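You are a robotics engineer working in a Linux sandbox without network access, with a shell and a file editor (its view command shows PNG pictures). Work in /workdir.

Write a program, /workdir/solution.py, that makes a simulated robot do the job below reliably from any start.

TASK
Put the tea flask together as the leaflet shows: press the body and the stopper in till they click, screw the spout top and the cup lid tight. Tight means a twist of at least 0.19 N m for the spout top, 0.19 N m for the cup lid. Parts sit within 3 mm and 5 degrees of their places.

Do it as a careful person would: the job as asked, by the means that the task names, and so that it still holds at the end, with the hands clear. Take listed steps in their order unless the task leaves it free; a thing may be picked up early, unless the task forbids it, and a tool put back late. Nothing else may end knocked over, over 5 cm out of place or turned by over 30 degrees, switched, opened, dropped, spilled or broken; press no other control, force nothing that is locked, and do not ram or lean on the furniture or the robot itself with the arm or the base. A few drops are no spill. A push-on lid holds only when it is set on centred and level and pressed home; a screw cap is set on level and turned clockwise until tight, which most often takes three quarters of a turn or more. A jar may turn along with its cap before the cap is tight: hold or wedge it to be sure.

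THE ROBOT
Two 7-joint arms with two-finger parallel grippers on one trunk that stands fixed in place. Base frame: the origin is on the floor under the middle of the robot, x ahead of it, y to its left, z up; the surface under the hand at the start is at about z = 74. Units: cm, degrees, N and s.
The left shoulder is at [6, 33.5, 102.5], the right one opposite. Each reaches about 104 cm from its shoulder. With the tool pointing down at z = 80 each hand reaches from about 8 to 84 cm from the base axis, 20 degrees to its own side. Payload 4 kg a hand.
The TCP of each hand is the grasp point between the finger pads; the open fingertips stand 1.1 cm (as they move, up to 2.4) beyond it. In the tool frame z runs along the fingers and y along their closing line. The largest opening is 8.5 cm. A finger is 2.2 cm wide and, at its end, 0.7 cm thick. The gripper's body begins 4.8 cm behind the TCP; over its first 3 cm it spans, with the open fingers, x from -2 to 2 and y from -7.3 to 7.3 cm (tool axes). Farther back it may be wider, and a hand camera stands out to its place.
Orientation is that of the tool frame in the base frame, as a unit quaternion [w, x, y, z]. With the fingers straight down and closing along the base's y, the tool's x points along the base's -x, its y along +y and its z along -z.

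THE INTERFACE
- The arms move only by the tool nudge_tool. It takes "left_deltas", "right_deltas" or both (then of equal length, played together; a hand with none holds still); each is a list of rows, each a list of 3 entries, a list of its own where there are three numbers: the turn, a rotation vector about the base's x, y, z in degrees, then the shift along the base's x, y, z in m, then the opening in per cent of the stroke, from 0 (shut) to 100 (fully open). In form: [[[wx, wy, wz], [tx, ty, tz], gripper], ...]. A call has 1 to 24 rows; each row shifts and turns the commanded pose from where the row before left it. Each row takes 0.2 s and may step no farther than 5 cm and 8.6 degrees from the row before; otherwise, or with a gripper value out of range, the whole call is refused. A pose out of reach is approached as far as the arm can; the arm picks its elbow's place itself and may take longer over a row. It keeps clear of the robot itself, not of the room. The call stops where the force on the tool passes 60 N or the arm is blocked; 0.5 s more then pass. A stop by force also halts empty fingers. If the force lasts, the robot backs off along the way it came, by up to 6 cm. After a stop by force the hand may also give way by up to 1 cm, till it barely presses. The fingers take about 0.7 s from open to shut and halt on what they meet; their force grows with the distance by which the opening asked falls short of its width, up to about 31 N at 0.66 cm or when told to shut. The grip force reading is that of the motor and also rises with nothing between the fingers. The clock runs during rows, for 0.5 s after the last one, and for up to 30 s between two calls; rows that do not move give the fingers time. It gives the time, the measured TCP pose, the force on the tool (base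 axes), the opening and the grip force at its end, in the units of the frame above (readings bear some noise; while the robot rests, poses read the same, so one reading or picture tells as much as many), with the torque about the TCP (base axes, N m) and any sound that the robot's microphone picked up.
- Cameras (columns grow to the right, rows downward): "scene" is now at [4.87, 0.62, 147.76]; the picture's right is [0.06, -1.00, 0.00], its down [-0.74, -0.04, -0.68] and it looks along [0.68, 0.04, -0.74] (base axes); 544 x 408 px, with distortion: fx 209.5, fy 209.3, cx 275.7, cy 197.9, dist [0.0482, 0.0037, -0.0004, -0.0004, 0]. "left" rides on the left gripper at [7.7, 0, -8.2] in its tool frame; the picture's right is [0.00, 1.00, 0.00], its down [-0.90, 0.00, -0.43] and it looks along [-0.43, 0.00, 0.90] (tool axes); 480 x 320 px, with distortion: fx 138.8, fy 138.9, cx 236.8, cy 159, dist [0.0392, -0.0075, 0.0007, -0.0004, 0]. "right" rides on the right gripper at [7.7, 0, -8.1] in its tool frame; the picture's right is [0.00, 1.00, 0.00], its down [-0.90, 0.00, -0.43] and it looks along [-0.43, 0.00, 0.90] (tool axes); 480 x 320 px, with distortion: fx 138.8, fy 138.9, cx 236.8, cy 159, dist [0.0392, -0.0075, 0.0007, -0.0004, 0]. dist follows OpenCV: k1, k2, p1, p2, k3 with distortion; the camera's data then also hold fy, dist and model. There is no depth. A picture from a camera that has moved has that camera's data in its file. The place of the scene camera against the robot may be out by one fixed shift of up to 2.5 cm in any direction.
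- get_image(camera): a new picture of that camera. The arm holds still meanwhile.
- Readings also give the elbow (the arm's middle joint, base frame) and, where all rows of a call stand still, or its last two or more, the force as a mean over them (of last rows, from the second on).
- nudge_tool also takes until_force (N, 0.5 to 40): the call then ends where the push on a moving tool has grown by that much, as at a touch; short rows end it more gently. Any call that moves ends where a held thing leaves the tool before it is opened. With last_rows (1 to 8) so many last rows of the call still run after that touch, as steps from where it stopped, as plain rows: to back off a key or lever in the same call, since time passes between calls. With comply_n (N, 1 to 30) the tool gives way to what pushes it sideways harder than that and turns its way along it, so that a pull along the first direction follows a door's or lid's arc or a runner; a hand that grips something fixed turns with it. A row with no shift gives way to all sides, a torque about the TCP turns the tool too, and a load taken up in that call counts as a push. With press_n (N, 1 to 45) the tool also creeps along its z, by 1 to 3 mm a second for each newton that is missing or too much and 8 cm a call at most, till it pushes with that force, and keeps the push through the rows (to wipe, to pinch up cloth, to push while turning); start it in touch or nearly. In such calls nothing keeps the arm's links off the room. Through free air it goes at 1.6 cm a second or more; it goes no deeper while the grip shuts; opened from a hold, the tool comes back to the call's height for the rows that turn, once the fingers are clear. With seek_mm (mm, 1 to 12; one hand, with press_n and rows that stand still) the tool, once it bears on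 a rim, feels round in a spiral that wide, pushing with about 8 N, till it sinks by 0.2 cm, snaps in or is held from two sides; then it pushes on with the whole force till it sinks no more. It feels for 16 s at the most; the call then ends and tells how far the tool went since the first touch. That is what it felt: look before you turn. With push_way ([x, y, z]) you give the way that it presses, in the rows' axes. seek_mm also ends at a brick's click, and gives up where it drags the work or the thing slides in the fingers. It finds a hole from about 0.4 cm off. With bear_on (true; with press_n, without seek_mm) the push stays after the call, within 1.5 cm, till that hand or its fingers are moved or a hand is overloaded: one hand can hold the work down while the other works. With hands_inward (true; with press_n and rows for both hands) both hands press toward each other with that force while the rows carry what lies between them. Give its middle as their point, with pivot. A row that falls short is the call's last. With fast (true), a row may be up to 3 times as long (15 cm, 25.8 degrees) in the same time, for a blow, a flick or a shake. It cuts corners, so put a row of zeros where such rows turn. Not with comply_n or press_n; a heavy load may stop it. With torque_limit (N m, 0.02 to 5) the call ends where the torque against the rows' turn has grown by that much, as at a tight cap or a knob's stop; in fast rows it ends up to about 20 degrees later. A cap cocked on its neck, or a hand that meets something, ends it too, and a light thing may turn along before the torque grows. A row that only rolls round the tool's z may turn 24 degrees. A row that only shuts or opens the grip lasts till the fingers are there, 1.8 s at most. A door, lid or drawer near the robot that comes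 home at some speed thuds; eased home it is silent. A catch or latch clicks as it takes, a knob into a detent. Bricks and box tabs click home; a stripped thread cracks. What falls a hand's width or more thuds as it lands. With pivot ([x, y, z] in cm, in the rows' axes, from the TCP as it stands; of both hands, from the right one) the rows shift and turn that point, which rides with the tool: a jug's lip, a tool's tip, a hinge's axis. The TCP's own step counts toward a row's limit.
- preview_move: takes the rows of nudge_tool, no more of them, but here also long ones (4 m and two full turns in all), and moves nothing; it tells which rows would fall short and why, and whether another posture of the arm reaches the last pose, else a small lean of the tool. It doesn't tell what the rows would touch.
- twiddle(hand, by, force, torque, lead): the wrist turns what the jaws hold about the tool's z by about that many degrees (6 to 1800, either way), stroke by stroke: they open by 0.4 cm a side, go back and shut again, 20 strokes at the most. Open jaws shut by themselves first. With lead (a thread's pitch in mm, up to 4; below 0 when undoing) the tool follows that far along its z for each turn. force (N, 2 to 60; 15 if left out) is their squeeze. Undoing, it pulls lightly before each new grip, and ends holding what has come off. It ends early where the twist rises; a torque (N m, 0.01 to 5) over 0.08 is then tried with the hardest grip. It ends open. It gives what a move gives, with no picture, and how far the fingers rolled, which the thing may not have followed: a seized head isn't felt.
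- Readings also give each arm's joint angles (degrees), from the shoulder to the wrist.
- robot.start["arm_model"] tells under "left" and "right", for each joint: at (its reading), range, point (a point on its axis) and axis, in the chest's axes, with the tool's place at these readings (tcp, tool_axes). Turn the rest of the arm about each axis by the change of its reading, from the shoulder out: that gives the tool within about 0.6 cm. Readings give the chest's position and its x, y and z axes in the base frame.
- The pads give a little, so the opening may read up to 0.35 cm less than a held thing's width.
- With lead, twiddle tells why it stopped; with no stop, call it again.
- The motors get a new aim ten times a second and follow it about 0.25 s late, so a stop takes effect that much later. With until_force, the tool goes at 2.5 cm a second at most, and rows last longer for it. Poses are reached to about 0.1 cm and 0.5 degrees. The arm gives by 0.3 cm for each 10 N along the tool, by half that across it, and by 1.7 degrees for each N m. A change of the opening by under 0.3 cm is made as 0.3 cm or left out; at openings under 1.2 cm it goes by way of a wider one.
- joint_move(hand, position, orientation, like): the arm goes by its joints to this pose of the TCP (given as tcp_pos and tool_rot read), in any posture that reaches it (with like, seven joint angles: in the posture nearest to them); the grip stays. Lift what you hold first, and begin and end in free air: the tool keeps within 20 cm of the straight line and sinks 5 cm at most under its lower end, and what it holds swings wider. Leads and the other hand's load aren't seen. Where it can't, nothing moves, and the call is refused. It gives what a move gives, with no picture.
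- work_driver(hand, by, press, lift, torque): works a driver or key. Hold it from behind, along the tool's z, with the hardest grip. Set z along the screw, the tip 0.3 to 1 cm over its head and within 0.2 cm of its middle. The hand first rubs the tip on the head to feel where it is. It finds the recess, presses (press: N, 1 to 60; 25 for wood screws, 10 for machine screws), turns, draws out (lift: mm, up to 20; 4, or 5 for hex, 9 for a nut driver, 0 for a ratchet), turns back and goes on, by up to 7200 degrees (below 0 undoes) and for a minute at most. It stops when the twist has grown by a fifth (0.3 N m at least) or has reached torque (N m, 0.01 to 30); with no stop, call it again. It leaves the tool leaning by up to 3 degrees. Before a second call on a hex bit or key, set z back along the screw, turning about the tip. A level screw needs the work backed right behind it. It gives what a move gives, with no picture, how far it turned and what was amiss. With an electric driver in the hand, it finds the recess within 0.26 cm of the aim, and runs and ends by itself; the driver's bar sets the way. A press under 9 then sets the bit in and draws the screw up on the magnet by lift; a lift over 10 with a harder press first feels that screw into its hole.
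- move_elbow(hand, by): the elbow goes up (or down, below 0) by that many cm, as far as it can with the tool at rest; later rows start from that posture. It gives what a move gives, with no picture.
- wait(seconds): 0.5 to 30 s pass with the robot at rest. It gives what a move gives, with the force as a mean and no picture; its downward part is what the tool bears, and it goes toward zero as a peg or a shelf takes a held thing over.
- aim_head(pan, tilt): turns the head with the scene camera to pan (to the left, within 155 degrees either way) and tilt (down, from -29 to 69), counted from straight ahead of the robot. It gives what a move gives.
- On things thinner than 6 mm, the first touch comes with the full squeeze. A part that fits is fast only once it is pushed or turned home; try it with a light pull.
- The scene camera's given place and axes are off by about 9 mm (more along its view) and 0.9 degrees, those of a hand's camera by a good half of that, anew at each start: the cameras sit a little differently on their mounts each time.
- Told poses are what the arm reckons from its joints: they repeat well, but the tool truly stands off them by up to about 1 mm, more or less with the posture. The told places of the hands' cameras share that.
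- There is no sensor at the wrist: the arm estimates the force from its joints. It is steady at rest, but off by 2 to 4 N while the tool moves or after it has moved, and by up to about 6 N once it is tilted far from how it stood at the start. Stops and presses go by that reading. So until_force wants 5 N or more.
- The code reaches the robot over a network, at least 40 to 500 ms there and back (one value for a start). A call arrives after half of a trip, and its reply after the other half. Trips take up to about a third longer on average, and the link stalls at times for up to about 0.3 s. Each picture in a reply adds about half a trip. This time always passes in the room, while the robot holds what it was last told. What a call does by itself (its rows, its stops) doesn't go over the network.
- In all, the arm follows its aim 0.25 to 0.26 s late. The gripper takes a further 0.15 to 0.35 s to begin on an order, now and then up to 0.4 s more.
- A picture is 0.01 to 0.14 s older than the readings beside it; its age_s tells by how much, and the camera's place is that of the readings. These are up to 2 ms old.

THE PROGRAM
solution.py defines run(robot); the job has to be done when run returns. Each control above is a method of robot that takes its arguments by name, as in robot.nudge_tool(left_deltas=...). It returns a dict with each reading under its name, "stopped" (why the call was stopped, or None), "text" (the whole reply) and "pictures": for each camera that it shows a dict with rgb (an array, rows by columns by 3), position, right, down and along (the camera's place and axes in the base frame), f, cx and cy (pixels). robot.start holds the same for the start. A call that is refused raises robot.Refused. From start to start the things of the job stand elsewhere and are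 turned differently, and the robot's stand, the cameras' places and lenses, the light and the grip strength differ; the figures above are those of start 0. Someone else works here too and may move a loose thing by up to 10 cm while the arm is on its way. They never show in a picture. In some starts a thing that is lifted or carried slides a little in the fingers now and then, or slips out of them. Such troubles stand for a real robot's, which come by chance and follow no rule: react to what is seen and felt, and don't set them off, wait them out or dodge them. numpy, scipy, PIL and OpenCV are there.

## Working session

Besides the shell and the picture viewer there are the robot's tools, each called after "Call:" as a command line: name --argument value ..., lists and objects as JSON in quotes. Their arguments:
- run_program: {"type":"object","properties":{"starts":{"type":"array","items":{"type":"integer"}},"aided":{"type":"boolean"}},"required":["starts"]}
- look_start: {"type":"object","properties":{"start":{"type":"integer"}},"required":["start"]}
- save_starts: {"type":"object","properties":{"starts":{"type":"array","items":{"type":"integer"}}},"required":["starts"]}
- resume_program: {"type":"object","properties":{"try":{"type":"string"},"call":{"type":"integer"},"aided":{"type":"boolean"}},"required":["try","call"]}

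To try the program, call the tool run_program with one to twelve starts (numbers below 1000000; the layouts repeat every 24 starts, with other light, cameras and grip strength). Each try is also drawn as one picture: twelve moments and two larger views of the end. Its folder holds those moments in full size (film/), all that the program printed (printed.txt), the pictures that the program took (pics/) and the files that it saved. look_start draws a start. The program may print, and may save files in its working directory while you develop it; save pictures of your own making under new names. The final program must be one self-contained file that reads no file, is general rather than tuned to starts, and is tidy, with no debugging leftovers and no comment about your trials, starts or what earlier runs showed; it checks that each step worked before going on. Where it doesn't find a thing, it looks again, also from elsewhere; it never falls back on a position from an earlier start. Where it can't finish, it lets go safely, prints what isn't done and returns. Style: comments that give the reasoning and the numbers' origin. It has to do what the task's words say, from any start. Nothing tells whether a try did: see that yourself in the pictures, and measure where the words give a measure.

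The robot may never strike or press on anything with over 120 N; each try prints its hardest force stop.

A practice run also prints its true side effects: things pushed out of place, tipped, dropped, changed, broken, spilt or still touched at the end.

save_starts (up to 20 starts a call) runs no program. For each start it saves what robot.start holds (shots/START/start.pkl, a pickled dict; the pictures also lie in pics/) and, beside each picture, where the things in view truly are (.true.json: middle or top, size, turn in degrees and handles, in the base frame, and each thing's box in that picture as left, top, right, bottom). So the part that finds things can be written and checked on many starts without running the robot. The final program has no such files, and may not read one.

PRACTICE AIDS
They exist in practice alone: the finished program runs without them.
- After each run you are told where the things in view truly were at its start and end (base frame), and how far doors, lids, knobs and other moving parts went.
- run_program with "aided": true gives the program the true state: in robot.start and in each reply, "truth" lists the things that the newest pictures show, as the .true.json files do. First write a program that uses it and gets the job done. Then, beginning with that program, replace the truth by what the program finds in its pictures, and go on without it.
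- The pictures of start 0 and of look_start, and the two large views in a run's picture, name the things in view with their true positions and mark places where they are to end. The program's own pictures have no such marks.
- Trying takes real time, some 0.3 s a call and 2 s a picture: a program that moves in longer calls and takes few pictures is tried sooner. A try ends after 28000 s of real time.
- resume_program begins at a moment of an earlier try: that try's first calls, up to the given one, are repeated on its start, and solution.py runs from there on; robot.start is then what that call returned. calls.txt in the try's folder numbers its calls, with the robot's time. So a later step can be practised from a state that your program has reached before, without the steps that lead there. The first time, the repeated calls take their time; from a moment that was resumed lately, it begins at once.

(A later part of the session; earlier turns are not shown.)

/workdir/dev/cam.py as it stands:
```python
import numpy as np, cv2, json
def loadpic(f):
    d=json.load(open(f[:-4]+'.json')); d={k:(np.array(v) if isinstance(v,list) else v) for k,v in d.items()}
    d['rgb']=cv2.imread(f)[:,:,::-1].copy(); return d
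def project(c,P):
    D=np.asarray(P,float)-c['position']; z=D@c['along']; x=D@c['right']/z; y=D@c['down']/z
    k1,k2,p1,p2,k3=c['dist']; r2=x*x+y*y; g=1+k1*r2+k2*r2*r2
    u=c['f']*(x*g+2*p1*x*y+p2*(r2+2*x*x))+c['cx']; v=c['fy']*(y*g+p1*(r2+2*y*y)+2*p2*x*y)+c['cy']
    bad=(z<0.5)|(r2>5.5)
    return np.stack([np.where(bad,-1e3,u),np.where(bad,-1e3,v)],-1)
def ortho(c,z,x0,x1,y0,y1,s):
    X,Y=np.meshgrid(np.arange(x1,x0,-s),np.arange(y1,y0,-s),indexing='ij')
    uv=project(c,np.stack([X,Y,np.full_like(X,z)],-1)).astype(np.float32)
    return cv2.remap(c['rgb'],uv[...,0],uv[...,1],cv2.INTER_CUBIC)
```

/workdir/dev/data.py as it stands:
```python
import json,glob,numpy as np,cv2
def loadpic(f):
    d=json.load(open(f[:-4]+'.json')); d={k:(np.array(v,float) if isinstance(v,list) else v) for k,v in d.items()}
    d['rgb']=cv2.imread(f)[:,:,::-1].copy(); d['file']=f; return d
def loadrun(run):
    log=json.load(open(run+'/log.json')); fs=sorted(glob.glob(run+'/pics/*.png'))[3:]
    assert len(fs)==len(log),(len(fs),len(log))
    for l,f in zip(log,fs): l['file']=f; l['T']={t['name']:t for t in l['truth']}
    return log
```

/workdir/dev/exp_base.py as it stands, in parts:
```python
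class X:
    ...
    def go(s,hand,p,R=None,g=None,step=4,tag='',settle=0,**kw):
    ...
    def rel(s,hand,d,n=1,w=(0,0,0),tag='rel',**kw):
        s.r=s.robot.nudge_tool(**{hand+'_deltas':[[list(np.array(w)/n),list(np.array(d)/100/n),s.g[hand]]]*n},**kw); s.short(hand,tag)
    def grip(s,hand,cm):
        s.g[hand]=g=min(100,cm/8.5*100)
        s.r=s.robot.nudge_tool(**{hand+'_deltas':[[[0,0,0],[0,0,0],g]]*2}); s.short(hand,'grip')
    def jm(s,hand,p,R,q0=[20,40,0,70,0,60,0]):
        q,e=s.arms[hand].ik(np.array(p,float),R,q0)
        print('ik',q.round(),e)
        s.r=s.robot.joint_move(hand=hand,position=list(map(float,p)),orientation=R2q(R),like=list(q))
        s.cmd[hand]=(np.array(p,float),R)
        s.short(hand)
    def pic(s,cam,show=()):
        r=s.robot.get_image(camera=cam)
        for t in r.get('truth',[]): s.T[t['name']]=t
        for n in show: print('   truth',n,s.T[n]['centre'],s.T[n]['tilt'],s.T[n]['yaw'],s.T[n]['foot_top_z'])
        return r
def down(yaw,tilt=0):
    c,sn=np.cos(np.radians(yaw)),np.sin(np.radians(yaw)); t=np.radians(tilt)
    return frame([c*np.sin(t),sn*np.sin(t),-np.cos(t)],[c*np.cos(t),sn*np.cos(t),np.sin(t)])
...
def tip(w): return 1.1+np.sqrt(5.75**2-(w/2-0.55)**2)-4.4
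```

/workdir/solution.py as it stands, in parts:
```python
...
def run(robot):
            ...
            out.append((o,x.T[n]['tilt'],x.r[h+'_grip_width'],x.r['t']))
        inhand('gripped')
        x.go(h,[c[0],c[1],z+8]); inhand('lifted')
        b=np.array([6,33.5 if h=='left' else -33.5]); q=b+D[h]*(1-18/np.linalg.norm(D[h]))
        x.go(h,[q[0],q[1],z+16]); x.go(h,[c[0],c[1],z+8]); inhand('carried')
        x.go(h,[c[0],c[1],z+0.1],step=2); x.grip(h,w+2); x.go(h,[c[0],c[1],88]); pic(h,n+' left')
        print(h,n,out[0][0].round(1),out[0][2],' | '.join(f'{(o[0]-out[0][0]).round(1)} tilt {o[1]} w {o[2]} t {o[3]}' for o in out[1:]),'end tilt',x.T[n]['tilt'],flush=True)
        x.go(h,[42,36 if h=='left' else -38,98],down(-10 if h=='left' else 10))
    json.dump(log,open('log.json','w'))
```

View /workdir/tmp/a.png

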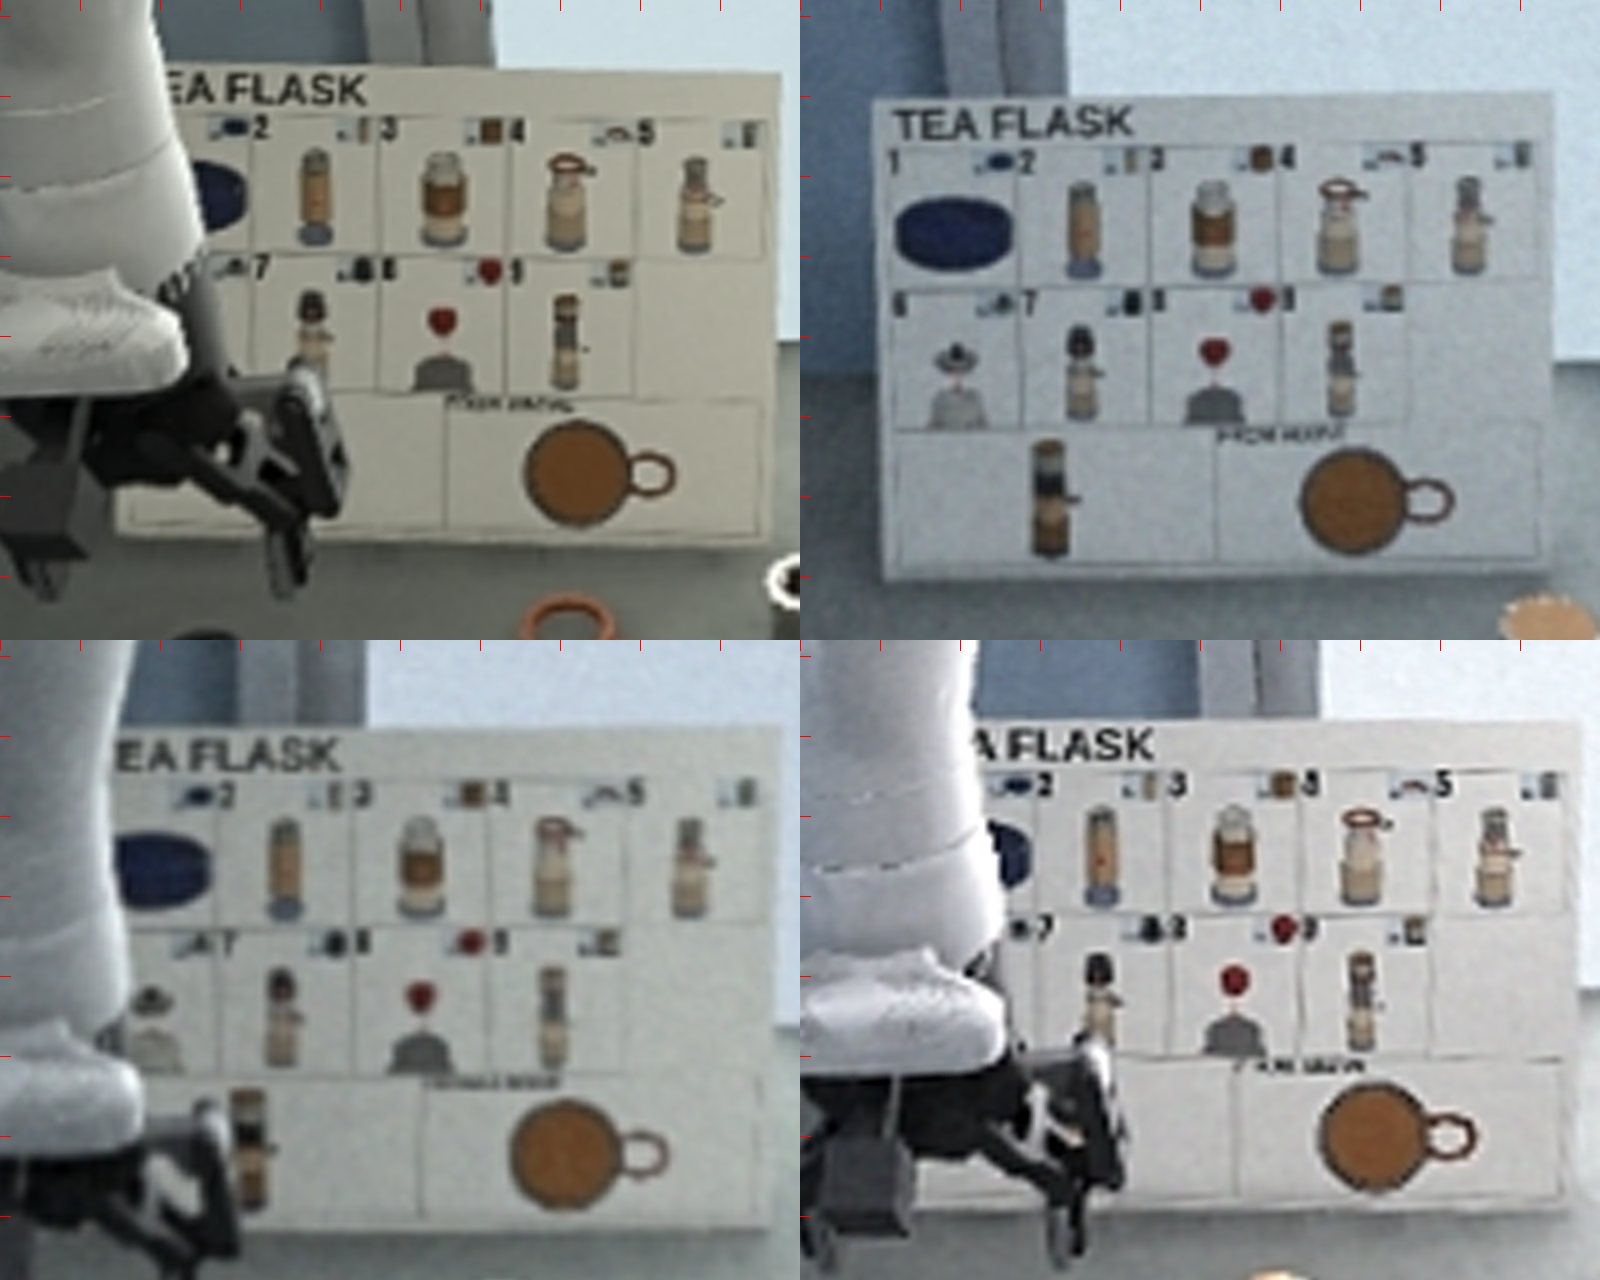

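```bash
cd /workdir; cat > dev/exp7.py <<'E'
def run(robot):
    x=X(robot); x.short=lambda h,t='': (print('  !',t,x.r['t'],x.r['stopped']) if x.r['stopped'] else None)
    x.jm('left',[42,20,100],down(0)); x.jm('right',[42,-22,97],down(90,90),[-15,70,-23,113,97,-66,8])
    x.go('right',[42,-22,92],settle=1)
    for yaw in (0,-90):
        for w in (8.5,5.5,2.4):
            x.go('left',[42,-8,88],down(yaw),g=w/8.5*100,settle=1); x.grip('left',w); x.pic('right'); print(yaw,w,x.r['left_tcp_pos'],x.r['left_tool_rot'],x.r['left_grip_width'])
            if yaw==0: x.pic('left')
        x.go('left',[42,0,84],down(yaw),g=100,settle=1); x.grip('left',8.5); x.pic('right'); print(yaw,x.r['left_tcp_pos'],x.r['left_tool_rot'],x.r['left_grip_width'])
    x.go('left',[42,20,95],down(0))
    x.go('right',[42,-22,100]); x.jm('right',[42,-30,100],down(10))
    n='stopper'; x.pic('scene'); c=np.array(x.T[n]['centre']); h='right' if c[1]<0 else 'left'
    az=np.degrees(np.arctan2(c[1]-(33.5 if h=='left' else -33.5),c[0]-6)); R=down(az)
    for mode,off in [('step',0),('step',0.1),('step',0.2),('step',-0.3),('fast',0),('fast',0.1),('fast',-0.2),('fast',0.3)]:
        c=np.array(x.T[n]['centre']); p=c+off*R[:,1]
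        x.go(h,[p[0],p[1],84],R,g=4.0/8.5*100); x.go(h,[p[0],p[1],74+0.8+tip(2.4)],settle=2)
        if mode=='step':
            for w in (3.5,3.1,2.75,2.4,2.05): x.grip(h,w)
        x.grip(h,0); x.pic(h); t=x.T[n]; print(mode,off,x.r['t'],t['centre'],t['tilt'],x.r[h+'_grip_width'],x.r[h+'_force'])
        x.grip(h,4.0); x.go(h,[p[0],p[1],84]); x.pic(h); t=x.T[n]; print('   after',t['centre'],t['tilt'])
        if t['tilt']>20: break
E
cat dev/kin.py dev/exp_base.py dev/exp7.py > solution.py; python - <<'E'
import json,glob
for s in (7,18,2,5):
  T={t['name']:t['centre'] for t in json.load(open(f'/workdir/shots/{s}/pics/000_scene.true.json'))['things']}; print(s,T['stopper'])
E
```

```text
7 [69.6, -11.9, 75.0]
18 [70.5, -32.4, 75.0]
2 [60.0, -33.6, 75.0]
5 [65.9, 3.0, 75.0]
```

Call:
run_program --starts '[18,7]' --aided true

```text
start 18: the program ran to its end; ended at 175 s after 134 calls; force stops 0; side effects: none; picture: runs/014_start18/film.png
truly, at the start (base frame, cm): flask boot middle [71.9, -1.0, 74.8], turned 33.0 degrees; cork sleeve middle [59.4, 17.2, 76.4], turned -167.0 degrees; carry ring middle [70.6, 16.4, 74.4], turned -91.0 degrees; tea basket middle [63.2, -2.3, 77.0], turned -116.0 degrees; strainer lid middle [46.0, 16.1, 75.0], turned 36.0 degrees; flask body middle [69.6, 29.2, 76.6], turned -75.0 degrees; spout top middle [52.1, -12.7, 76.8], turned -90.0 degrees; stopper middle [70.5, -32.4, 75.0], turned -179.0 degrees; cup lid middle [62.7, -17.1, 76.4], turned -69.0 degrees
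truly, at the end (base frame, cm): flask boot middle [71.9, -1.0, 74.8], turned 33.0 degrees; cork sleeve middle [59.4, 17.2, 76.4], turned -167.0 degrees; carry ring middle [70.6, 16.4, 74.4], turned -91.0 degrees; tea basket middle [63.2, -2.3, 77.0], turned -116.0 degrees; strainer lid middle [46.0, 16.1, 75.0], turned 36.0 degrees; flask body middle [69.6, 29.2, 76.6], turned -75.0 degrees; spout top middle [52.1, -12.7, 76.8], turned -90.0 degrees; stopper middle [70.4, -32.4, 75.0], turned 180.0 degrees; cup lid middle [62.7, -17.1, 76.4], turned -69.0 degrees; leaflet middle [88.2, -3.2, 87.3], turned -90.0 degrees
ik [ 23.  13.   4. 101.  -1.  66. -19.] 6.301129121509753e-14
ik [-47.  58. -26. 112. 127. -79. -23.] 4.890812004091731e-14
0 8.5 [41.99, -7.97, 88.0] [0.004, 1.0, 0.0, 0.002] 8.53
0 5.5 [42.02, -7.98, 88.03] [0.0, 1.0, 0.001, -0.003] 5.51
0 2.4 [42.04, -8.06, 88.0] [0.0, 1.0, 0.001, 0.002] 2.44
0 [42.07, 0.06, 84.08] [0.002, 1.0, 0.0, -0.002] 8.53
-90 8.5 [42.03, -8.03, 88.07] [0.002, 0.71, -0.705, 0.003] 8.53
-90 5.5 [42.0, -7.96, 88.05] [0.001, -0.706, 0.708, 0.0] 5.51
-90 2.4 [41.98, -8.07, 88.05] [-0.002, -0.706, 0.708, -0.003] 2.44
-90 [42.0, -0.01, 84.02] [0.002, -0.706, 0.708, 0.001] 8.48
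ik [  7.  10.   3. 104.  -1.  66.   6.] 2.2291162590959996e-14
step 0 84.0 [70.5, -32.4, 75.0] 0 2.39 [-0.2, 0.7, 2.3]
   after [70.5, -32.4, 75.0] 0
step 0.1 100.8 [70.5, -32.5, 75.0] 0 2.39 [-0.5, -1.5, 1.9]
   after [70.5, -32.5, 75.0] 0
step 0.2 117.0 [70.5, -32.6, 75.0] 0 2.39 [0.4, -1.3, 2.4]
   after [70.5, -32.6, 75.0] 0
step -0.3 133.4 [70.4, -32.3, 75.0] 0 2.39 [-0.6, -0.5, 1.3]
   after [70.4, -32.3, 75.0] 0
fast 0 143.1 [70.4, -32.3, 75.0] 0 2.39 [-0.1, 1.3, 1.6]
   after [70.4, -32.3, 75.0] 0
fast 0.1 152.6 [70.4, -32.4, 75.0] 0 2.39 [1.4, 0.6, 1.6]
   after [70.4, -32.4, 75.0] 0
fast -0.2 161.9 [70.4, -32.1, 75.0] 0 2.39 [-1.1, -0.7, 1.3]
   after [70.4, -32.1, 75.0] 0
fast 0.3 171.1 [70.4, -32.4, 75.0] 0 2.39 [-1.5, -0.8, 0.3]
   after [70.4, -32.4, 75.0] 0

start 7: the program ran to its end; ended at 151 s after 135 calls; force stops 0; side effects: none; picture: runs/014_start7/film.png
truly, at the start (base frame, cm): flask boot middle [72.6, -19.4, 74.8], turned 106.0 degrees; cork sleeve middle [75.3, 31.8, 76.4], turned 22.0 degrees; carry ring middle [67.3, 19.3, 74.4], turned 112.0 degrees; tea basket middle [66.5, 9.1, 77.0], turned -74.0 degrees; strainer lid middle [55.8, 18.4, 75.0], turned 69.0 degrees; flask body middle [59.4, 33.7, 76.6], turned -83.0 degrees; spout top middle [55.9, 1.6, 76.8], turned -166.0 degrees; stopper middle [69.6, -11.9, 75.0], turned 131.0 degrees; cup lid middle [66.1, -4.5, 76.4], turned 133.0 degrees
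truly, at the end (base frame, cm): flask boot middle [72.6, -19.4, 74.8], turned 106.0 degrees; carry ring middle [67.3, 19.3, 74.4], turned 112.0 degrees; tea basket middle [66.5, 9.1, 77.0], turned -74.0 degrees; strainer lid middle [55.8, 18.4, 75.0], turned 69.0 degrees; flask body middle [59.4, 33.7, 76.6], turned -83.0 degrees; spout top middle [55.9, 1.6, 76.8], turned -166.0 degrees; stopper middle [69.6, -12.0, 75.0], turned 126.0 degrees; cup lid middle [66.1, -4.5, 76.4], turned 133.0 degrees; leaflet middle [91.6, 11.3, 87.3], turned -89.0 degrees
ik [ 23.  13.   4. 101.  -1.  67. -19.] 4.670799777026103e-14
ik [-47.  58. -26. 112. 127. -79. -23.] 3.5250157312210887e-14
0 8.5 [41.96, -8.02, 88.0] [0.0, 1.0, -0.003, 0.003] 8.51
0 5.5 [42.05, -7.99, 88.0] [0.001, 1.0, 0.002, -0.001] 5.52
0 2.4 [41.99, -7.97, 88.01] [-0.002, 1.0, 0.0, 0.002] 2.44
0 [42.0, 0.01, 83.98] [0.0, 1.0, 0.0, -0.003] 8.51
-90 8.5 [41.99, -8.06, 87.95] [-0.002, -0.705, 0.709, -0.001] 8.51
-90 5.5 [42.0, -7.96, 88.0] [0.001, 0.708, -0.707, 0.0] 5.52
-90 2.4 [41.97, -8.04, 88.0] [0.001, -0.706, 0.708, -0.001] 2.44
-90 [42.0, -0.02, 84.04] [0.001, 0.708, -0.706, -0.001] 8.48
ik [  7.  10.   3. 104.  -1.  66.   6.] 2.505626991947982e-14
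step 0 78.0 [69.6, -11.9, 75.0] 0 2.35 [-1.4, 2.7, 1.8]
   after [69.6, -11.8, 75.0] 0
step 0.1 91.6 [69.6, -11.8, 75.0] 0 2.35 [-0.2, 2.1, 1.0]
   after [69.6, -11.8, 75.0] 0
step 0.2 105.4 [69.7, -12.0, 75.0] 0 2.35 [-0.2, 2.2, 3.7]
   after [69.7, -12.0, 75.0] 0
step -0.3 118.6 [69.6, -11.7, 75.0] 0 2.35 [-0.9, 2.5, 1.5]
   after [69.6, -11.7, 75.0] 0
fast 0 126.1 [69.6, -11.8, 75.0] 0 2.35 [-0.6, 1.6, 1.1]
   after [69.6, -11.8, 75.0] 0
fast 0.1 133.4 [69.6, -11.9, 75.0] 1 2.35 [-0.8, 1.7, 0.5]
   after [69.6, -11.9, 75.0] 0
fast -0.2 140.8 [69.6, -11.7, 75.0] 2 2.35 [-0.6, 1.0, 1.4]
   after [69.5, -11.7, 75.0] 0
fast 0.3 148.1 [69.6, -12.0, 75.0] 0 2.32 [-2.0, 2.3, 1.4]
   after [69.6, -12.0, 75.0] 0
```

```bash
cd /workdir; ls runs/014_start18/pics | grep png | head -20; cat > tmp/g.py <<'E'
import sys,glob; sys.path.insert(0,'dev')
from cam import *
from kin import *
fs=sorted(glob.glob('runs/014_start18/pics/*right.png'))[1:9]
poses=[([41.99,-7.97,88],0),([42.02,-7.98,88.03],0),([42.04,-8.06,88],0),([42.07,.06,84.08],0),([42.03,-8.03,88.07],1),([42,-7.96,88.05],1),([41.98,-8.07,88.05],1),([42,0,84.02],1)]
ims=[]
for k in (0,3,4,5,6,7):
    c=loadpic(fs[k]); p=np.array(poses[k][0])
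    U,V=np.meshgrid(np.arange(-12,12,0.04),np.arange(24,-4,-0.04))
    P=p+U[...,None]*np.array([1,0,0])+V[...,None]*np.array([0,0,1])
    uv=project(c,P).astype(np.float32); im=cv2.remap(c['rgb'],uv[...,0],uv[...,1],cv2.INTER_CUBIC)
    im=(255*(im/255.)**0.7).astype(np.uint8)
    for x in range(-12,12,2):
        for y in range(-4,24,2): cv2.circle(im,(int((x+12)*25),int((24-y)*25)),3 if x==0 or y==0 else 1,(255,0,0),-1)
    ims.append(im)
cv2.imwrite('tmp/a.png',np.vstack([np.hstack(ims[:3]),np.hstack(ims[3:])])[:,:,::-1])
E
python tmp/g.py
```

```text
000_left.png
000_right.png
000_scene.png
011_right.png
012_left.png
017_right.png
018_left.png
022_right.png
023_left.png
028_right.png
033_right.png
038_right.png
042_right.png
046_right.png
052_scene.png
065_right.png
069_right.png
082_right.png
086_right.png
099_right.png
```

View /workdir/tmp/a.png

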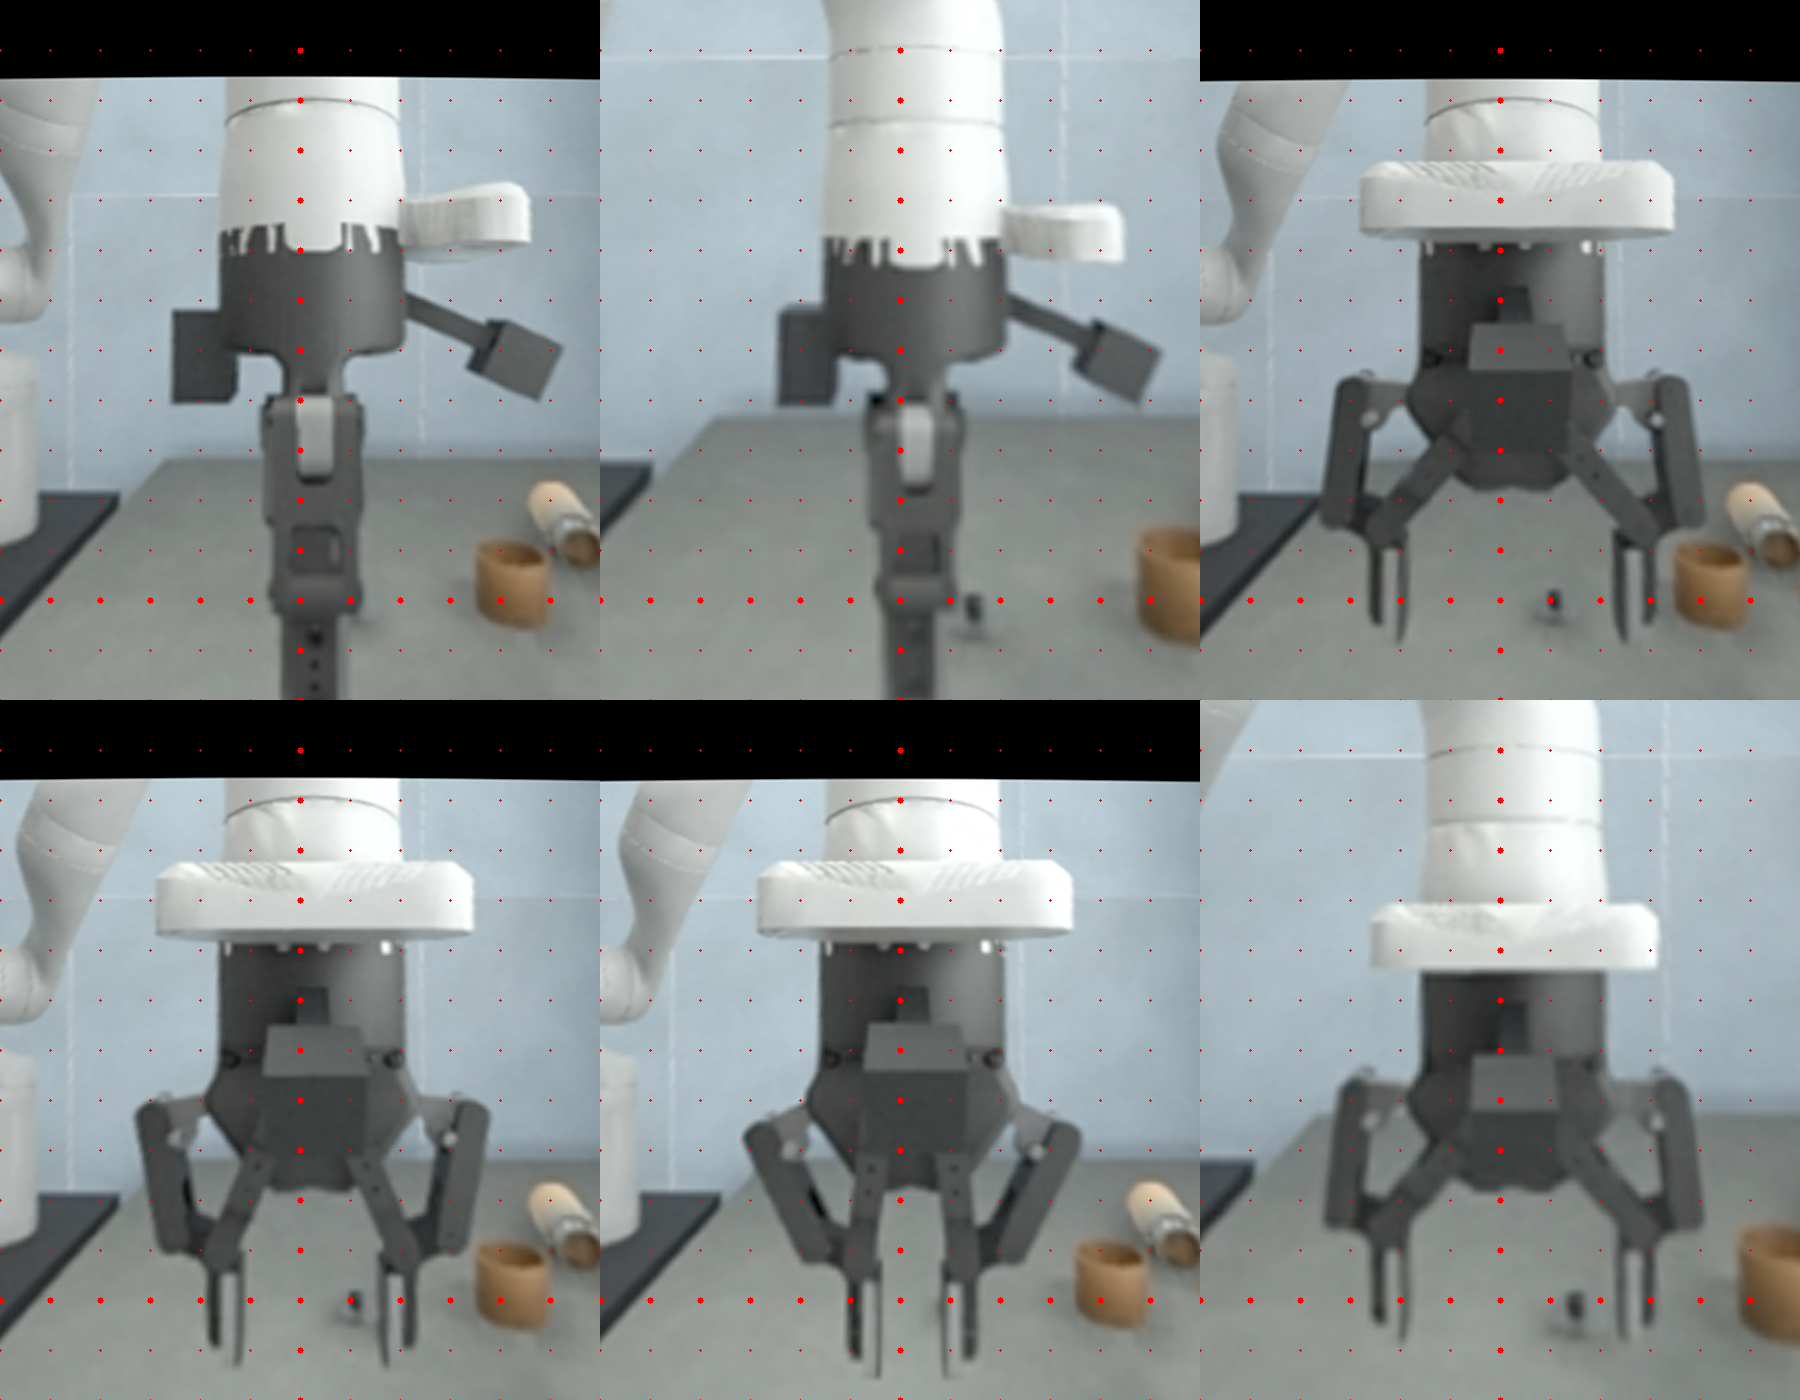

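```bash
cd /workdir; ls runs/008_start7 runs/008_start7/pics | grep -v json | tr '\n' ' '; cat dev/exp3.py | tail -32; head -40 runs/008_start7/printed.txt | cut -c1-200
```

```text
runs/008_start7: calls.txt film film.png pics printed.txt solution.py  runs/008_start7/pics: 000_left.png 000_right.png 000_scene.png 009_left.png 011_left.png 015_left.png 021_right.png 023_right.png 024_left.png 034_left.png 036_left.png 040_left.png 046_right.png 048_right.png 049_left.png 060_left.png 062_left.png 066_left.png 072_right.png 074_right.png 075_left.png 085_left.png 088_left.png 091_left.png 097_right.png 099_right.png 100_left.png 110_left.png 112_left.png 116_left.png 122_right.png 124_right.png 125_left.png def pick(x,h,n,yaw):
    w,zt=GR[n]
    def where():
        c=np.array(x.T[n]['centre'])
        if n=='carry ring': c=c-1.55*uv(x.T[n]['yaw'])
        if n=='flask body': c=c+1.7*uv(yaw)
        return c
    c=where(); print('== pick',n)
    x.go(h,[c[0],c[1],87],down(yaw),g=min(100,(w+2)/8.5*100)); x.pic(h,[n]); c=where()
    x.go(h,[c[0],c[1],83],down(yaw))
    x.go(h,[c[0],c[1],74+zt+tip(w)],settle=2); x.grip(h,0); x.pic(h,[n])
    x.go(h,[c[0],c[1],74+zt+tip(w)+8]); return zt+tip(w)
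def put(x,h,n,xy,yaw,dz):
    x.go(h,[xy[0],xy[1],74+dz+8],down(yaw)); x.go(h,[xy[0],xy[1],74+dz+0.5],settle=1); x.rel(h,[0,0,-0.55],2)
    x.grip(h,GR[n][0]+2); x.rel(h,[0,0,9],3); x.pic(h,[n])
def run(robot):
    x=X(robot); W=np.array([42,0.])
    x.jm('right',[50,-25,100],down(20)); x.jm('left',[50,28,100],down(-10)); x.pic('scene')
    dz=pick(x,'right','flask boot',20); put(x,'right','flask boot',W,40,dz)
    dz=pick(x,'right','stopper',20); put(x,'right','stopper',[56,-9],20,dz)
    x.go('right',[50,-25,95],down(20))
    dz=pick(x,'left','flask body',x.T['flask body']['yaw']); put(x,'left','flask body',[46,13],10,dz)
    x.go('left',[50,30,100],down(-10))
    dz=pick(x,'right','flask body',10)
    x.go('right',[45,-10,100],down(60))
    x.jm('right',[42,-8,97],down(90,90),[-15,70,-23,113,97,-66,8]); x.pic('right',['flask body']); x.pic('scene',['flask body','flask boot'])
    x.go('left',[45,20,88],down(-30,0)); 
    x.go('right',[42,0,84.5],settle=2); x.pic('scene',['flask body','flask boot']); x.pic('right'); x.pic('left')
    for i in range(16):
        x.rel('right',[0,0,-0.2],1)
        if x.r['right_force'][2]>35: break
    x.pic('scene',['flask body','flask boot']); x.pic('left')
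ik [ 4. 17. -9. 86.  3. 77. 47.] 8.076902163027009e-15
 r 5.7  [47.99, -24.99, 105.01] err [-0.01  0.01  0.01] [0.  0.  0.3] F [-1.6, 2.4, 1.9] T [-0.43, -0.34, -0.03] w 8.51 0.0 el [ 18. -33. 143.] q [  3.  17. -10.  86.   3.  78.  46.] 
ik [13. 19.  4. 82. -1. 79. -9.] 2.470527819521549e-14
 l 14.9  [50.0, 25.02, 104.96] err [ 0.    0.02 -0.04] [ 0.   0.2 -0.3] F [-1.6, 0.2, 0.1] T [0.11, -0.21, -0.21] w 8.51 0.2 el [ 20.  30. 142.] q [14. 19.  6. 82. -2. 79. -8.] 
 r 17.7  [46.57, -7.36, 97.0] err [-0.01  0.04  0.  ] [ 0.1 -0.1  0.3] F [-1.1, -0.7, 1.7] T [-0.07, -0.26, 0.05] w 8.51 0.0 el [ 24. -43. 139.] q [-28.  30. -38. 128. -91.  36. 151.] 
 r 22.5 stopped in row 7 (right hand): the arm was blocked (upper arm on something outside); the commanded pose is now the measured one [46.62, -7.47, 97.07] err [ 0.04 -0.07  0.07] [-4.2 -0.6 -0.2] F
== cork sleeve
 l 24.8  [75.26, 31.9, 91.95] err [-0.04  0.1  -0.05] [ 0.   0.  -0.4] F [-1.4, -0.6, -1.8] T [0.11, -0.19, -0.15] w 7.92 0.0 el [ 44.  33. 121.] q [ 1. 64.  3. 22. -2. 94. 20.] ['the right upper arm 
 l 26.2  [75.25, 31.86, 82.97] err [-0.05  0.06 -0.03] [ 0.   0.2 -0.3] F [-0.8, 0.1, -1.7] T [0.18, -0.13, 0.11] w 7.92 0.0 el [ 44.  33. 120.] q [ 2. 66.  2. 34. -2. 80. 20.] ['the right upper arm l
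 l 27.0  [75.39, 31.87, 79.57] err [0.09 0.07 0.27] [-0.  -0.1 -0.3] F [-1.5, -0.1, 1.1] T [0.17, -0.26, -0.03] w 7.92 0.2 el [ 45.  32. 118.] q [ 2. 68.  2. 37. -2. 75. 20.] ['the right upper arm lea
grip l 29.1  [75.3, 31.83, 79.26] err [ 0.    0.03 -0.04] [-0.1  0.1 -0.3] F [-1.1, -0.7, -0.2] T [0.21, -0.15, -0.1] w 5.91 39.7 el [ 45.  33. 118.] q [ 1. 68.  2. 37. -2. 75. 20.] ['the right upper 
 l 30.7  [75.2, 31.85, 91.99] err [-0.1   0.05 -0.01] [ 0.   0.2 -0.3] F [-1.8, -1.5, -0.6] T [0.21, -0.31, -0.08] w 5.91 40.2 el [ 44.  33. 121.] q [ 1. 64.  2. 21. -2. 95. 20.] ['the right upper arm
 l 33.7  [53.86, 13.02, 105.43] err [-0.13  0.06 -0.  ] [0.  0.2 0. ] F [-0.8, -0.5, -0.5] T [0.26, -0.05, -0.08] w 5.91 39.6 el [ 24.  22. 139.] q [ 33.  30.  19.  66. -10.  86. -86.] ['the right upp
 r 34.6 stopped in row 2 (right hand): the arm was blocked; the commanded pose is now the measured one [47.33, -7.14, 97.01] err [-2.67 -9.14  0.01] [-4.8 -1.1 -0.5] F [-3.4, 1.5, 2.8] T [-0.66, 0.13,
 l 35.9  [49.61, 1.18, 104.8] err [-0.1  -0.03 -0.08] [ 0.   0.2 -0.1] F [-0.9, -0.6, -1.2] T [0.39, -0.09, 0.05] w 5.91 39.5 el [ 23.  17. 138.] q [ 45.  33.  18.  62. -10.  87. -99.] ['the right upp
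 l 37.0  [49.59, 1.19, 110.02] err [-0.12 -0.02 -0.06] [-0.   0.3 -0.2] F [-2.2, -0.6, -2.7] T [0.27, -0.38, -0.1] w 5.91 39.1 el [ 23.  17. 138.] q [  44.   33.   18.   52.  -10.   96. -100.] ['the r
 l 38.5  [53.9, 12.95, 105.45] err [-0.09 -0.01  0.02] [-0.1  0.2 -0.2] F [-2.1, -0.7, 0.2] T [0.25, -0.42, 0.07] w 5.91 39.4 el [ 24.  22. 139.] q [ 33.  30.  19.  66.  -9.  86. -85.] ['the right upp
 r 39.5 stopped in row 1 (right hand): the arm was blocked (upper arm on something outside); the commanded pose is now the measured one [46.74, -7.09, 97.22] err [0.16 0.31 0.22] [-4.3 -2.   0. ] F [-
 l 42.4  [75.27, 31.8, 91.96] err [-0.03  0.   -0.04] [ 0.2 -0.  -0.4] F [-1.4, -0.6, -0.3] T [0.16, -0.32, -0.07] w 5.88 38.0 el [ 44.  33. 121.] q [ 1. 64.  1. 22. -1. 94. 20.] ['the right upper arm
 l 43.8  [75.19, 31.75, 79.33] err [-0.11 -0.05 -0.02] [ 0.2 -0.  -0.3] F [-2.2, -0.7, -0.7] T [0.22, -0.3, -0.05] w 5.88 38.1 el [ 45.  33. 119.] q [ 1. 68.  1. 38. -0. 75. 19.] ['the right upper arm
grip l 45.2  [75.24, 31.78, 79.3] err [-0.06 -0.02 -0.05] [ 0.2 -0.  -0.3] F [-2.0, -0.8, -1.4] T [0.16, -0.32, 0.01] w 7.95 0.1 el [ 45.  33. 118.] q [ 1. 68.  1. 38. -0. 75. 19.] ['the right upper a
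 l 46.3  [75.26, 31.79, 90.01] err [-0.04 -0.01  0.01] [ 0.3 -0.2 -0.3] F [-0.8, -0.1, -1.3] T [0.03, -0.29, -0.09] w 7.95 0.1 el [ 44.  33. 121.] q [ 1. 64.  1. 26. -0. 90. 19.] ['the right upper arm
== tea basket
 l 48.3  [66.42, 9.06, 92.05] err [-0.08 -0.04  0.05] [ 0.4 -0.3 -0.3] F [-0.9, -0.1, -0.5] T [0.03, -0.29, -0.04] w 6.16 0.2 el [ 38.  21. 127.] q [22. 54.  1. 45.  0. 82. -1.] ['the right upper arm 
 l 49.6  [66.46, 9.09, 83.05] err [-0.04 -0.01  0.05] [ 0.2 -0.2 -0.3] F [-2.7, -0.1, 1.4] T [0.16, -0.36, 0.0] w 6.16 0.1 el [ 39.  20. 125.] q [22. 58.  0. 53.  0. 69. -1.] ['the right upper arm lea
 l 51.3  [66.45, 9.1, 80.89] err [-0.05  0.   -0.11] [ 0.2 -0.2 -0.3] F [-2.1, -1.1, -0.5] T [0.16, -0.29, 0.01] w 6.16 0.1 el [ 40.  20. 124.] q [22. 59.  0. 54.  0. 67. -1.] ['the right upper arm le
grip l 53.4  [66.43, 9.08, 80.99] err [-0.07 -0.02 -0.01] [ 0.2 -0.2 -0.3] F [-1.7, -1.0, 2.3] T [0.17, -0.21, -0.03] w 4.17 39.3 el [ 40.  20. 124.] q [22. 59.  0. 54.  0. 67. -1.] ['the right upper 
 l 54.8  [66.39, 9.1, 91.93] err [-0.11  0.   -0.07] [ 0.2 -0.2 -0.3] F [-0.8, 0.0, -0.5] T [0.19, -0.26, -0.04] w 4.17 39.4 el [ 38.  21. 127.] q [22. 54.  0. 45.  0. 81. -1.] ['the right upper arm l
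 l 57.7  [53.9, 12.94, 105.4] err [-0.09 -0.02 -0.03] [-0.   0.4 -0.4] F [-0.4, 0.2, -1.0] T [0.1, -0.1, -0.05] w 4.17 39.3 el [ 24.  22. 139.] q [ 33.  30.  20.  66. -10.  86. -85.] ['the right upper
 r 58.6 stopped in row 2 (right hand): the arm was blocked; the commanded pose is now the measured one [47.38, -6.97, 97.22] err [-2.62 -8.97  0.22] [-4.7 -2.5 -0.5] F [-4.2, 2.2, 4.3] T [-0.79, 0.39,
 l 60.8  [49.63, 1.2, 105.75] err [-0.08 -0.01  0.02] [-0.   0.4 -0.4] F [-2.1, -0.3, -0.5] T [0.22, -0.17, -0.13] w 4.17 39.4 el [ 23.  17. 138.] q [ 45.  33.  18.  60. -10.  89. -99.] 
 l 61.8  [49.63, 1.13, 110.91] err [-0.08 -0.08 -0.02] [-0.   0.4 -0.4] F [-1.1, 0.2, -1.7] T [0.07, -0.26, -0.06] w 4.17 38.7 el [ 23.  17. 138.] q [  44.   33.   18.   50.  -10.   98. -100.] 
 l 63.4  [53.88, 12.96, 105.4] err [-0.11  0.   -0.03] [-0.   0.4 -0.4] F [-1.7, 0.4, 0.3] T [0.18, -0.27, 0.06] w 4.17 38.9 el [ 24.  22. 139.] q [ 33.  30.  19.  66. -10.  86. -85.] 
 r 64.3 stopped in row 1 (right hand): the arm was blocked (upper arm on something outside); the commanded pose is now the measured one [46.91, -6.87, 97.18] err [0.33 0.53 0.18] [-4.4 -2.5 -0. ] F [-
 l 68.0  [66.34, 9.03, 92.1] err [-0.16 -0.07  0.1 ] [ 0.3 -0.1 -0.5] F [-2.5, -0.4, -0.7] T [0.17, -0.47, 0.01] w 4.17 39.0 el [ 38.  21. 127.] q [21. 54. -1. 44.  1. 82. -2.] ['the right upper arm l
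 l 69.3  [66.33, 9.08, 81.06] err [-0.17 -0.02  0.01] [ 0.4  0.1 -0.5] F [-1.2, -0.2, -2.5] T [0.24, -0.24, 0.05] w 4.17 39.4 el [ 40.  20. 124.] q [21. 59. -1. 54.  1. 68. -2.] ['the right upper arm 
grip l 70.7  [66.34, 9.1, 81.08] err [-0.16  0.    0.03] [ 0.4  0.1 -0.5] F [-1.1, -0.3, -1.8] T [0.25, -0.23, 0.04] w 6.24 0.0 el [ 40.  20. 124.] q [21. 59. -1. 54.  1. 67. -2.] ['the right upper ar
 l 72.7  [66.41, 9.11, 89.88] err [-0.09  0.01 -0.12] [ 0.4  0.2 -0.4] F [-0.4, -0.8, -0.7] T [0.41, -0.15, 0.02] w 6.24 0.1 el [ 38.  21. 127.] q [21. 54. -1. 47.  1. 79. -2.] ['the right upper arm l
== strainer lid
 l 74.8  [55.68, 18.29, 91.89] err [-0.12 -0.11 -0.11] [ 0.4  0.1 -0.5] F [-1.1, -0.9, -0.7] T [0.29, -0.14, 0.07] w 5.63 0.0 el [ 29.  27. 137.] q [15. 35. -2. 82.  2. 63.  3.] ['the right upper arm 
```

```bash
cd /workdir; cat > dev/exp8.py <<'E'
import json
GR={'flask boot':(6.2,0.3),'cork sleeve':(5.9,3.3),'carry ring':(5.4,0.15),'tea basket':(4.2,5.25),'strainer lid':(1.2,1.1),'spout top':(5.5,1.2),'stopper':(2.4,0.9),'cup lid':(5.5,2.2),'flask body':(5.2,0.55)}
def where(x,n):
    c=np.array(x.T[n]['centre'])
    if n=='carry ring': c=c-1.55*uv(x.T[n]['yaw'])
    return c
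def go(x,h,p,R=None,g=None):
    x.go(h,p,R,g); x.rel(h,[0,0,0],1); x.go(h,p,R)
def pick(x,h,n,yaw):
    w,zt=GR[n]; c=where(x,n)
    x.go(h,[c[0],c[1],88],down(yaw),g=min(100,(w+2)/8.5*100)); x.go(h,[c[0],c[1],83],down(yaw));  x.pic(h); c=where(x,n)
    go(x,h,[c[0],c[1],74+zt+tip(w)]); x.grip(h,0)
    x.go(h,[c[0],c[1],74+zt+tip(w)+9]); return zt+tip(w)
def put(x,h,n,xy,yaw,dz):
    x.go(h,[xy[0],xy[1],74+dz+9],down(yaw)); go(x,h,[xy[0],xy[1],74+dz+0.05])
    x.grip(h,GR[n][0]+2); x.rel(h,[0,0,9],3); x.pic(h)
def run(robot):
    x=X(robot); x.short=lambda h,t='': (print('  !',t,x.r['t'],x.r['stopped']) if x.r['stopped'] else None)
    log=[]; p0=x.pic
    def pic(c,tag=''):
        r=p0(c); log.append(dict(cam=c,tag=tag,truth=r['truth'],**{k:x.r[k] for k in x.r if k.startswith(('left_','right_'))}))
    x.pic=pic
    x.jm('left',[42,34,100],down(0)); x.jm('right',[50,-25,100],down(20)); x.pic('scene')
    for n,xy in (('flask boot',(45,6)),('stopper',(45,17)),('cup lid',(54,-8))):
        dz=pick(x,'right',n,20); put(x,'right',n,xy,40,dz)
    x.go('right',[42,-25,98],down(30)); x.jm('right',[42,-22,97],down(90,90),[-15,70,-23,113,97,-66,8]); go(x,'right',[42,-22,90]); x.pic('scene')
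    for n in ['flask boot','stopper','cup lid','strainer lid','tea basket','spout top','cork sleeve','carry ring','flask body']:
        c=where(x,n); yaw=x.T[n]['yaw'] if n in('carry ring','flask body') else -20
        yaw=(yaw+110)%180-110
        dz=pick(x,'left',n,yaw); H=x.T[n]['size'][2]
        yy=0 if n=='flask body' else -90
        x.go('left',[42,-8,100],down(yy))
        for tag,p in (('low',[42,-16,90+dz]),('mid',[42,-20,97.7-H/2+dz]),('high',[42,-18,99.5+dz])):
            if tag=='mid': x.go('left',[42,-16,p[2]])
            go(x,'left',p); x.pic('right',n+' '+tag); x.pic('left',n+' '+tag)
        x.go('left',[42,-12,99+dz],down(yy,35)); x.pic('right',n+' under')
        x.go('left',[42,-5,100],down(yy))
        put(x,'left',n,c,yaw,dz)
    json.dump(log,open('log.json','w'))
E
cat dev/kin.py dev/exp_base.py dev/exp8.py > solution.py
```

```text
(no output)
```

Call:
run_program --starts '[7,31]' --aided true

```text
start 7: the program ran to its end; ended at 374 s after 369 calls; force stops 0; side effects: none; picture: runs/015_start7/film.png
truly, at the start (base frame, cm): flask boot middle [72.6, -19.4, 74.8], turned 106.0 degrees; cork sleeve middle [75.3, 31.8, 76.4], turned 22.0 degrees; carry ring middle [67.3, 19.3, 74.4], turned 112.0 degrees; tea basket middle [66.5, 9.1, 77.0], turned -74.0 degrees; strainer lid middle [55.8, 18.4, 75.0], turned 69.0 degrees; flask body middle [59.4, 33.7, 76.6], turned -83.0 degrees; spout top middle [55.9, 1.6, 76.8], turned -166.0 degrees; stopper middle [69.6, -11.9, 75.0], turned 131.0 degrees; cup lid middle [66.1, -4.5, 76.4], turned 133.0 degrees
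truly, at the end (base frame, cm): flask boot middle [44.9, 5.8, 74.8], turned 126.0 degrees; cork sleeve middle [75.3, 31.7, 76.4], turned 16.0 degrees; carry ring middle [67.4, 19.3, 74.4], turned 112.0 degrees; tea basket middle [66.4, 9.1, 77.0], turned -76.0 degrees; strainer lid middle [55.8, 18.4, 75.0], turned 51.0 degrees; flask body middle [66.7, 35.2, 76.6], turned 5.0 degrees; spout top middle [55.9, 1.6, 76.8], turned -166.0 degrees; stopper middle [45.0, 17.0, 75.0], turned 147.0 degrees; cup lid middle [53.8, -8.1, 76.4], turned 149.0 degrees; leaflet middle [91.6, 11.3, 87.3], turned -89.0 degrees
ik [  4.  10.   6. 104.  -1.  66.   3.] 1.560124550260056e-14
ik [10. 21. -0. 89.  0. 70. 10.] 6.244095392732878e-14
ik [-47.  58. -26. 112. 127. -79. -23.] 3.5250157312210887e-14
  !  367.8 stopped in row 12 (left hand): the held thing left the tool; the commanded pose is now the measured one

start 31: the program ran to its end; ended at 420 s after 369 calls; force stops 0; side effects: none; picture: runs/015_start31/film.png
truly, at the start (base frame, cm): flask boot middle [72.6, -19.5, 74.8], turned 106.0 degrees; cork sleeve middle [75.3, 31.8, 76.4], turned 22.0 degrees; carry ring middle [67.3, 19.2, 74.4], turned 112.0 degrees; tea basket middle [66.5, 9.1, 77.0], turned -74.0 degrees; strainer lid middle [55.8, 18.4, 75.0], turned 69.0 degrees; flask body middle [59.4, 33.7, 76.6], turned -83.0 degrees; spout top middle [55.9, 1.6, 76.8], turned -166.0 degrees; stopper middle [69.6, -11.9, 75.0], turned 131.0 degrees; cup lid middle [66.1, -4.6, 76.4], turned 133.0 degrees
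truly, at the end (base frame, cm): flask boot middle [45.0, 6.0, 74.8], turned 126.0 degrees; cork sleeve middle [75.4, 31.7, 76.4], turned 21.0 degrees; carry ring middle [67.3, 19.2, 74.4], turned 111.0 degrees; tea basket middle [66.4, 9.1, 77.0], turned -75.0 degrees; strainer lid middle [55.9, 18.4, 75.0], turned 69.0 degrees; flask body middle [58.9, 33.8, 76.6], turned -173.0 degrees; spout top middle [55.9, 1.6, 76.8], turned -166.0 degrees; stopper middle [44.8, 17.0, 75.0], turned 149.0 degrees; cup lid middle [54.1, -8.0, 76.4], turned 152.0 degrees; leaflet middle [91.6, 11.3, 87.3], turned -89.0 degrees
ik [  4.  10.   6. 104.  -1.  66.   3.] 2.914359468049488e-14
ik [10. 21. -0. 89.  0. 70. 10.] 5.2849195259625505e-14
ik [-47.  58. -26. 112. 127. -79. -23.] 1.7389113727624218e-14
```

```bash
cd /workdir; cat > tmp/g.py <<'E'
import sys,glob; sys.path.insert(0,'dev')
from cam import *
from data import loadrun
run=sys.argv[1]; names=sys.argv[2].split(',')
L=loadrun(run); rows=[]
for n in names:
    ims=[]
    for l in L:
        if l['tag'].startswith(n) and l['cam']=='right':
            c=loadpic(l['file']); p=np.array(l['T'][n]['centre'])
            if n=='carry ring': p=np.array(l['left_tcp_pos'])*[1,1,0]+[0,0,p[2]]
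            d=p-c['position']; d/=np.linalg.norm(d); r=np.cross(d,[0,0,1]); r/=np.linalg.norm(r); u=np.cross(r,d)
            s=4.4 if n not in('stopper','strainer lid') else 2.2
            U,V=np.meshgrid(np.linspace(-s,s,440),np.linspace(s,-s,440))
            uv=project(c,p+U[...,None]*r+V[...,None]*u).astype(np.float32); im=cv2.remap(c['rgb'],uv[...,0],uv[...,1],cv2.INTER_CUBIC)
            im=(255*(im/255.)**0.7).astype(np.uint8); ims.append(im)
    rows.append(np.hstack(ims))
cv2.imwrite('tmp/a.png',np.vstack(rows)[:,:,::-1])
E
python tmp/g.py runs/015_start7 "flask boot,stopper,cup lid,strainer lid"; cp tmp/a.png tmp/b.png;  python tmp/g.py runs/015_start7 "tea basket,spout top,cork sleeve,carry ring"
```

```text
(no output)
```

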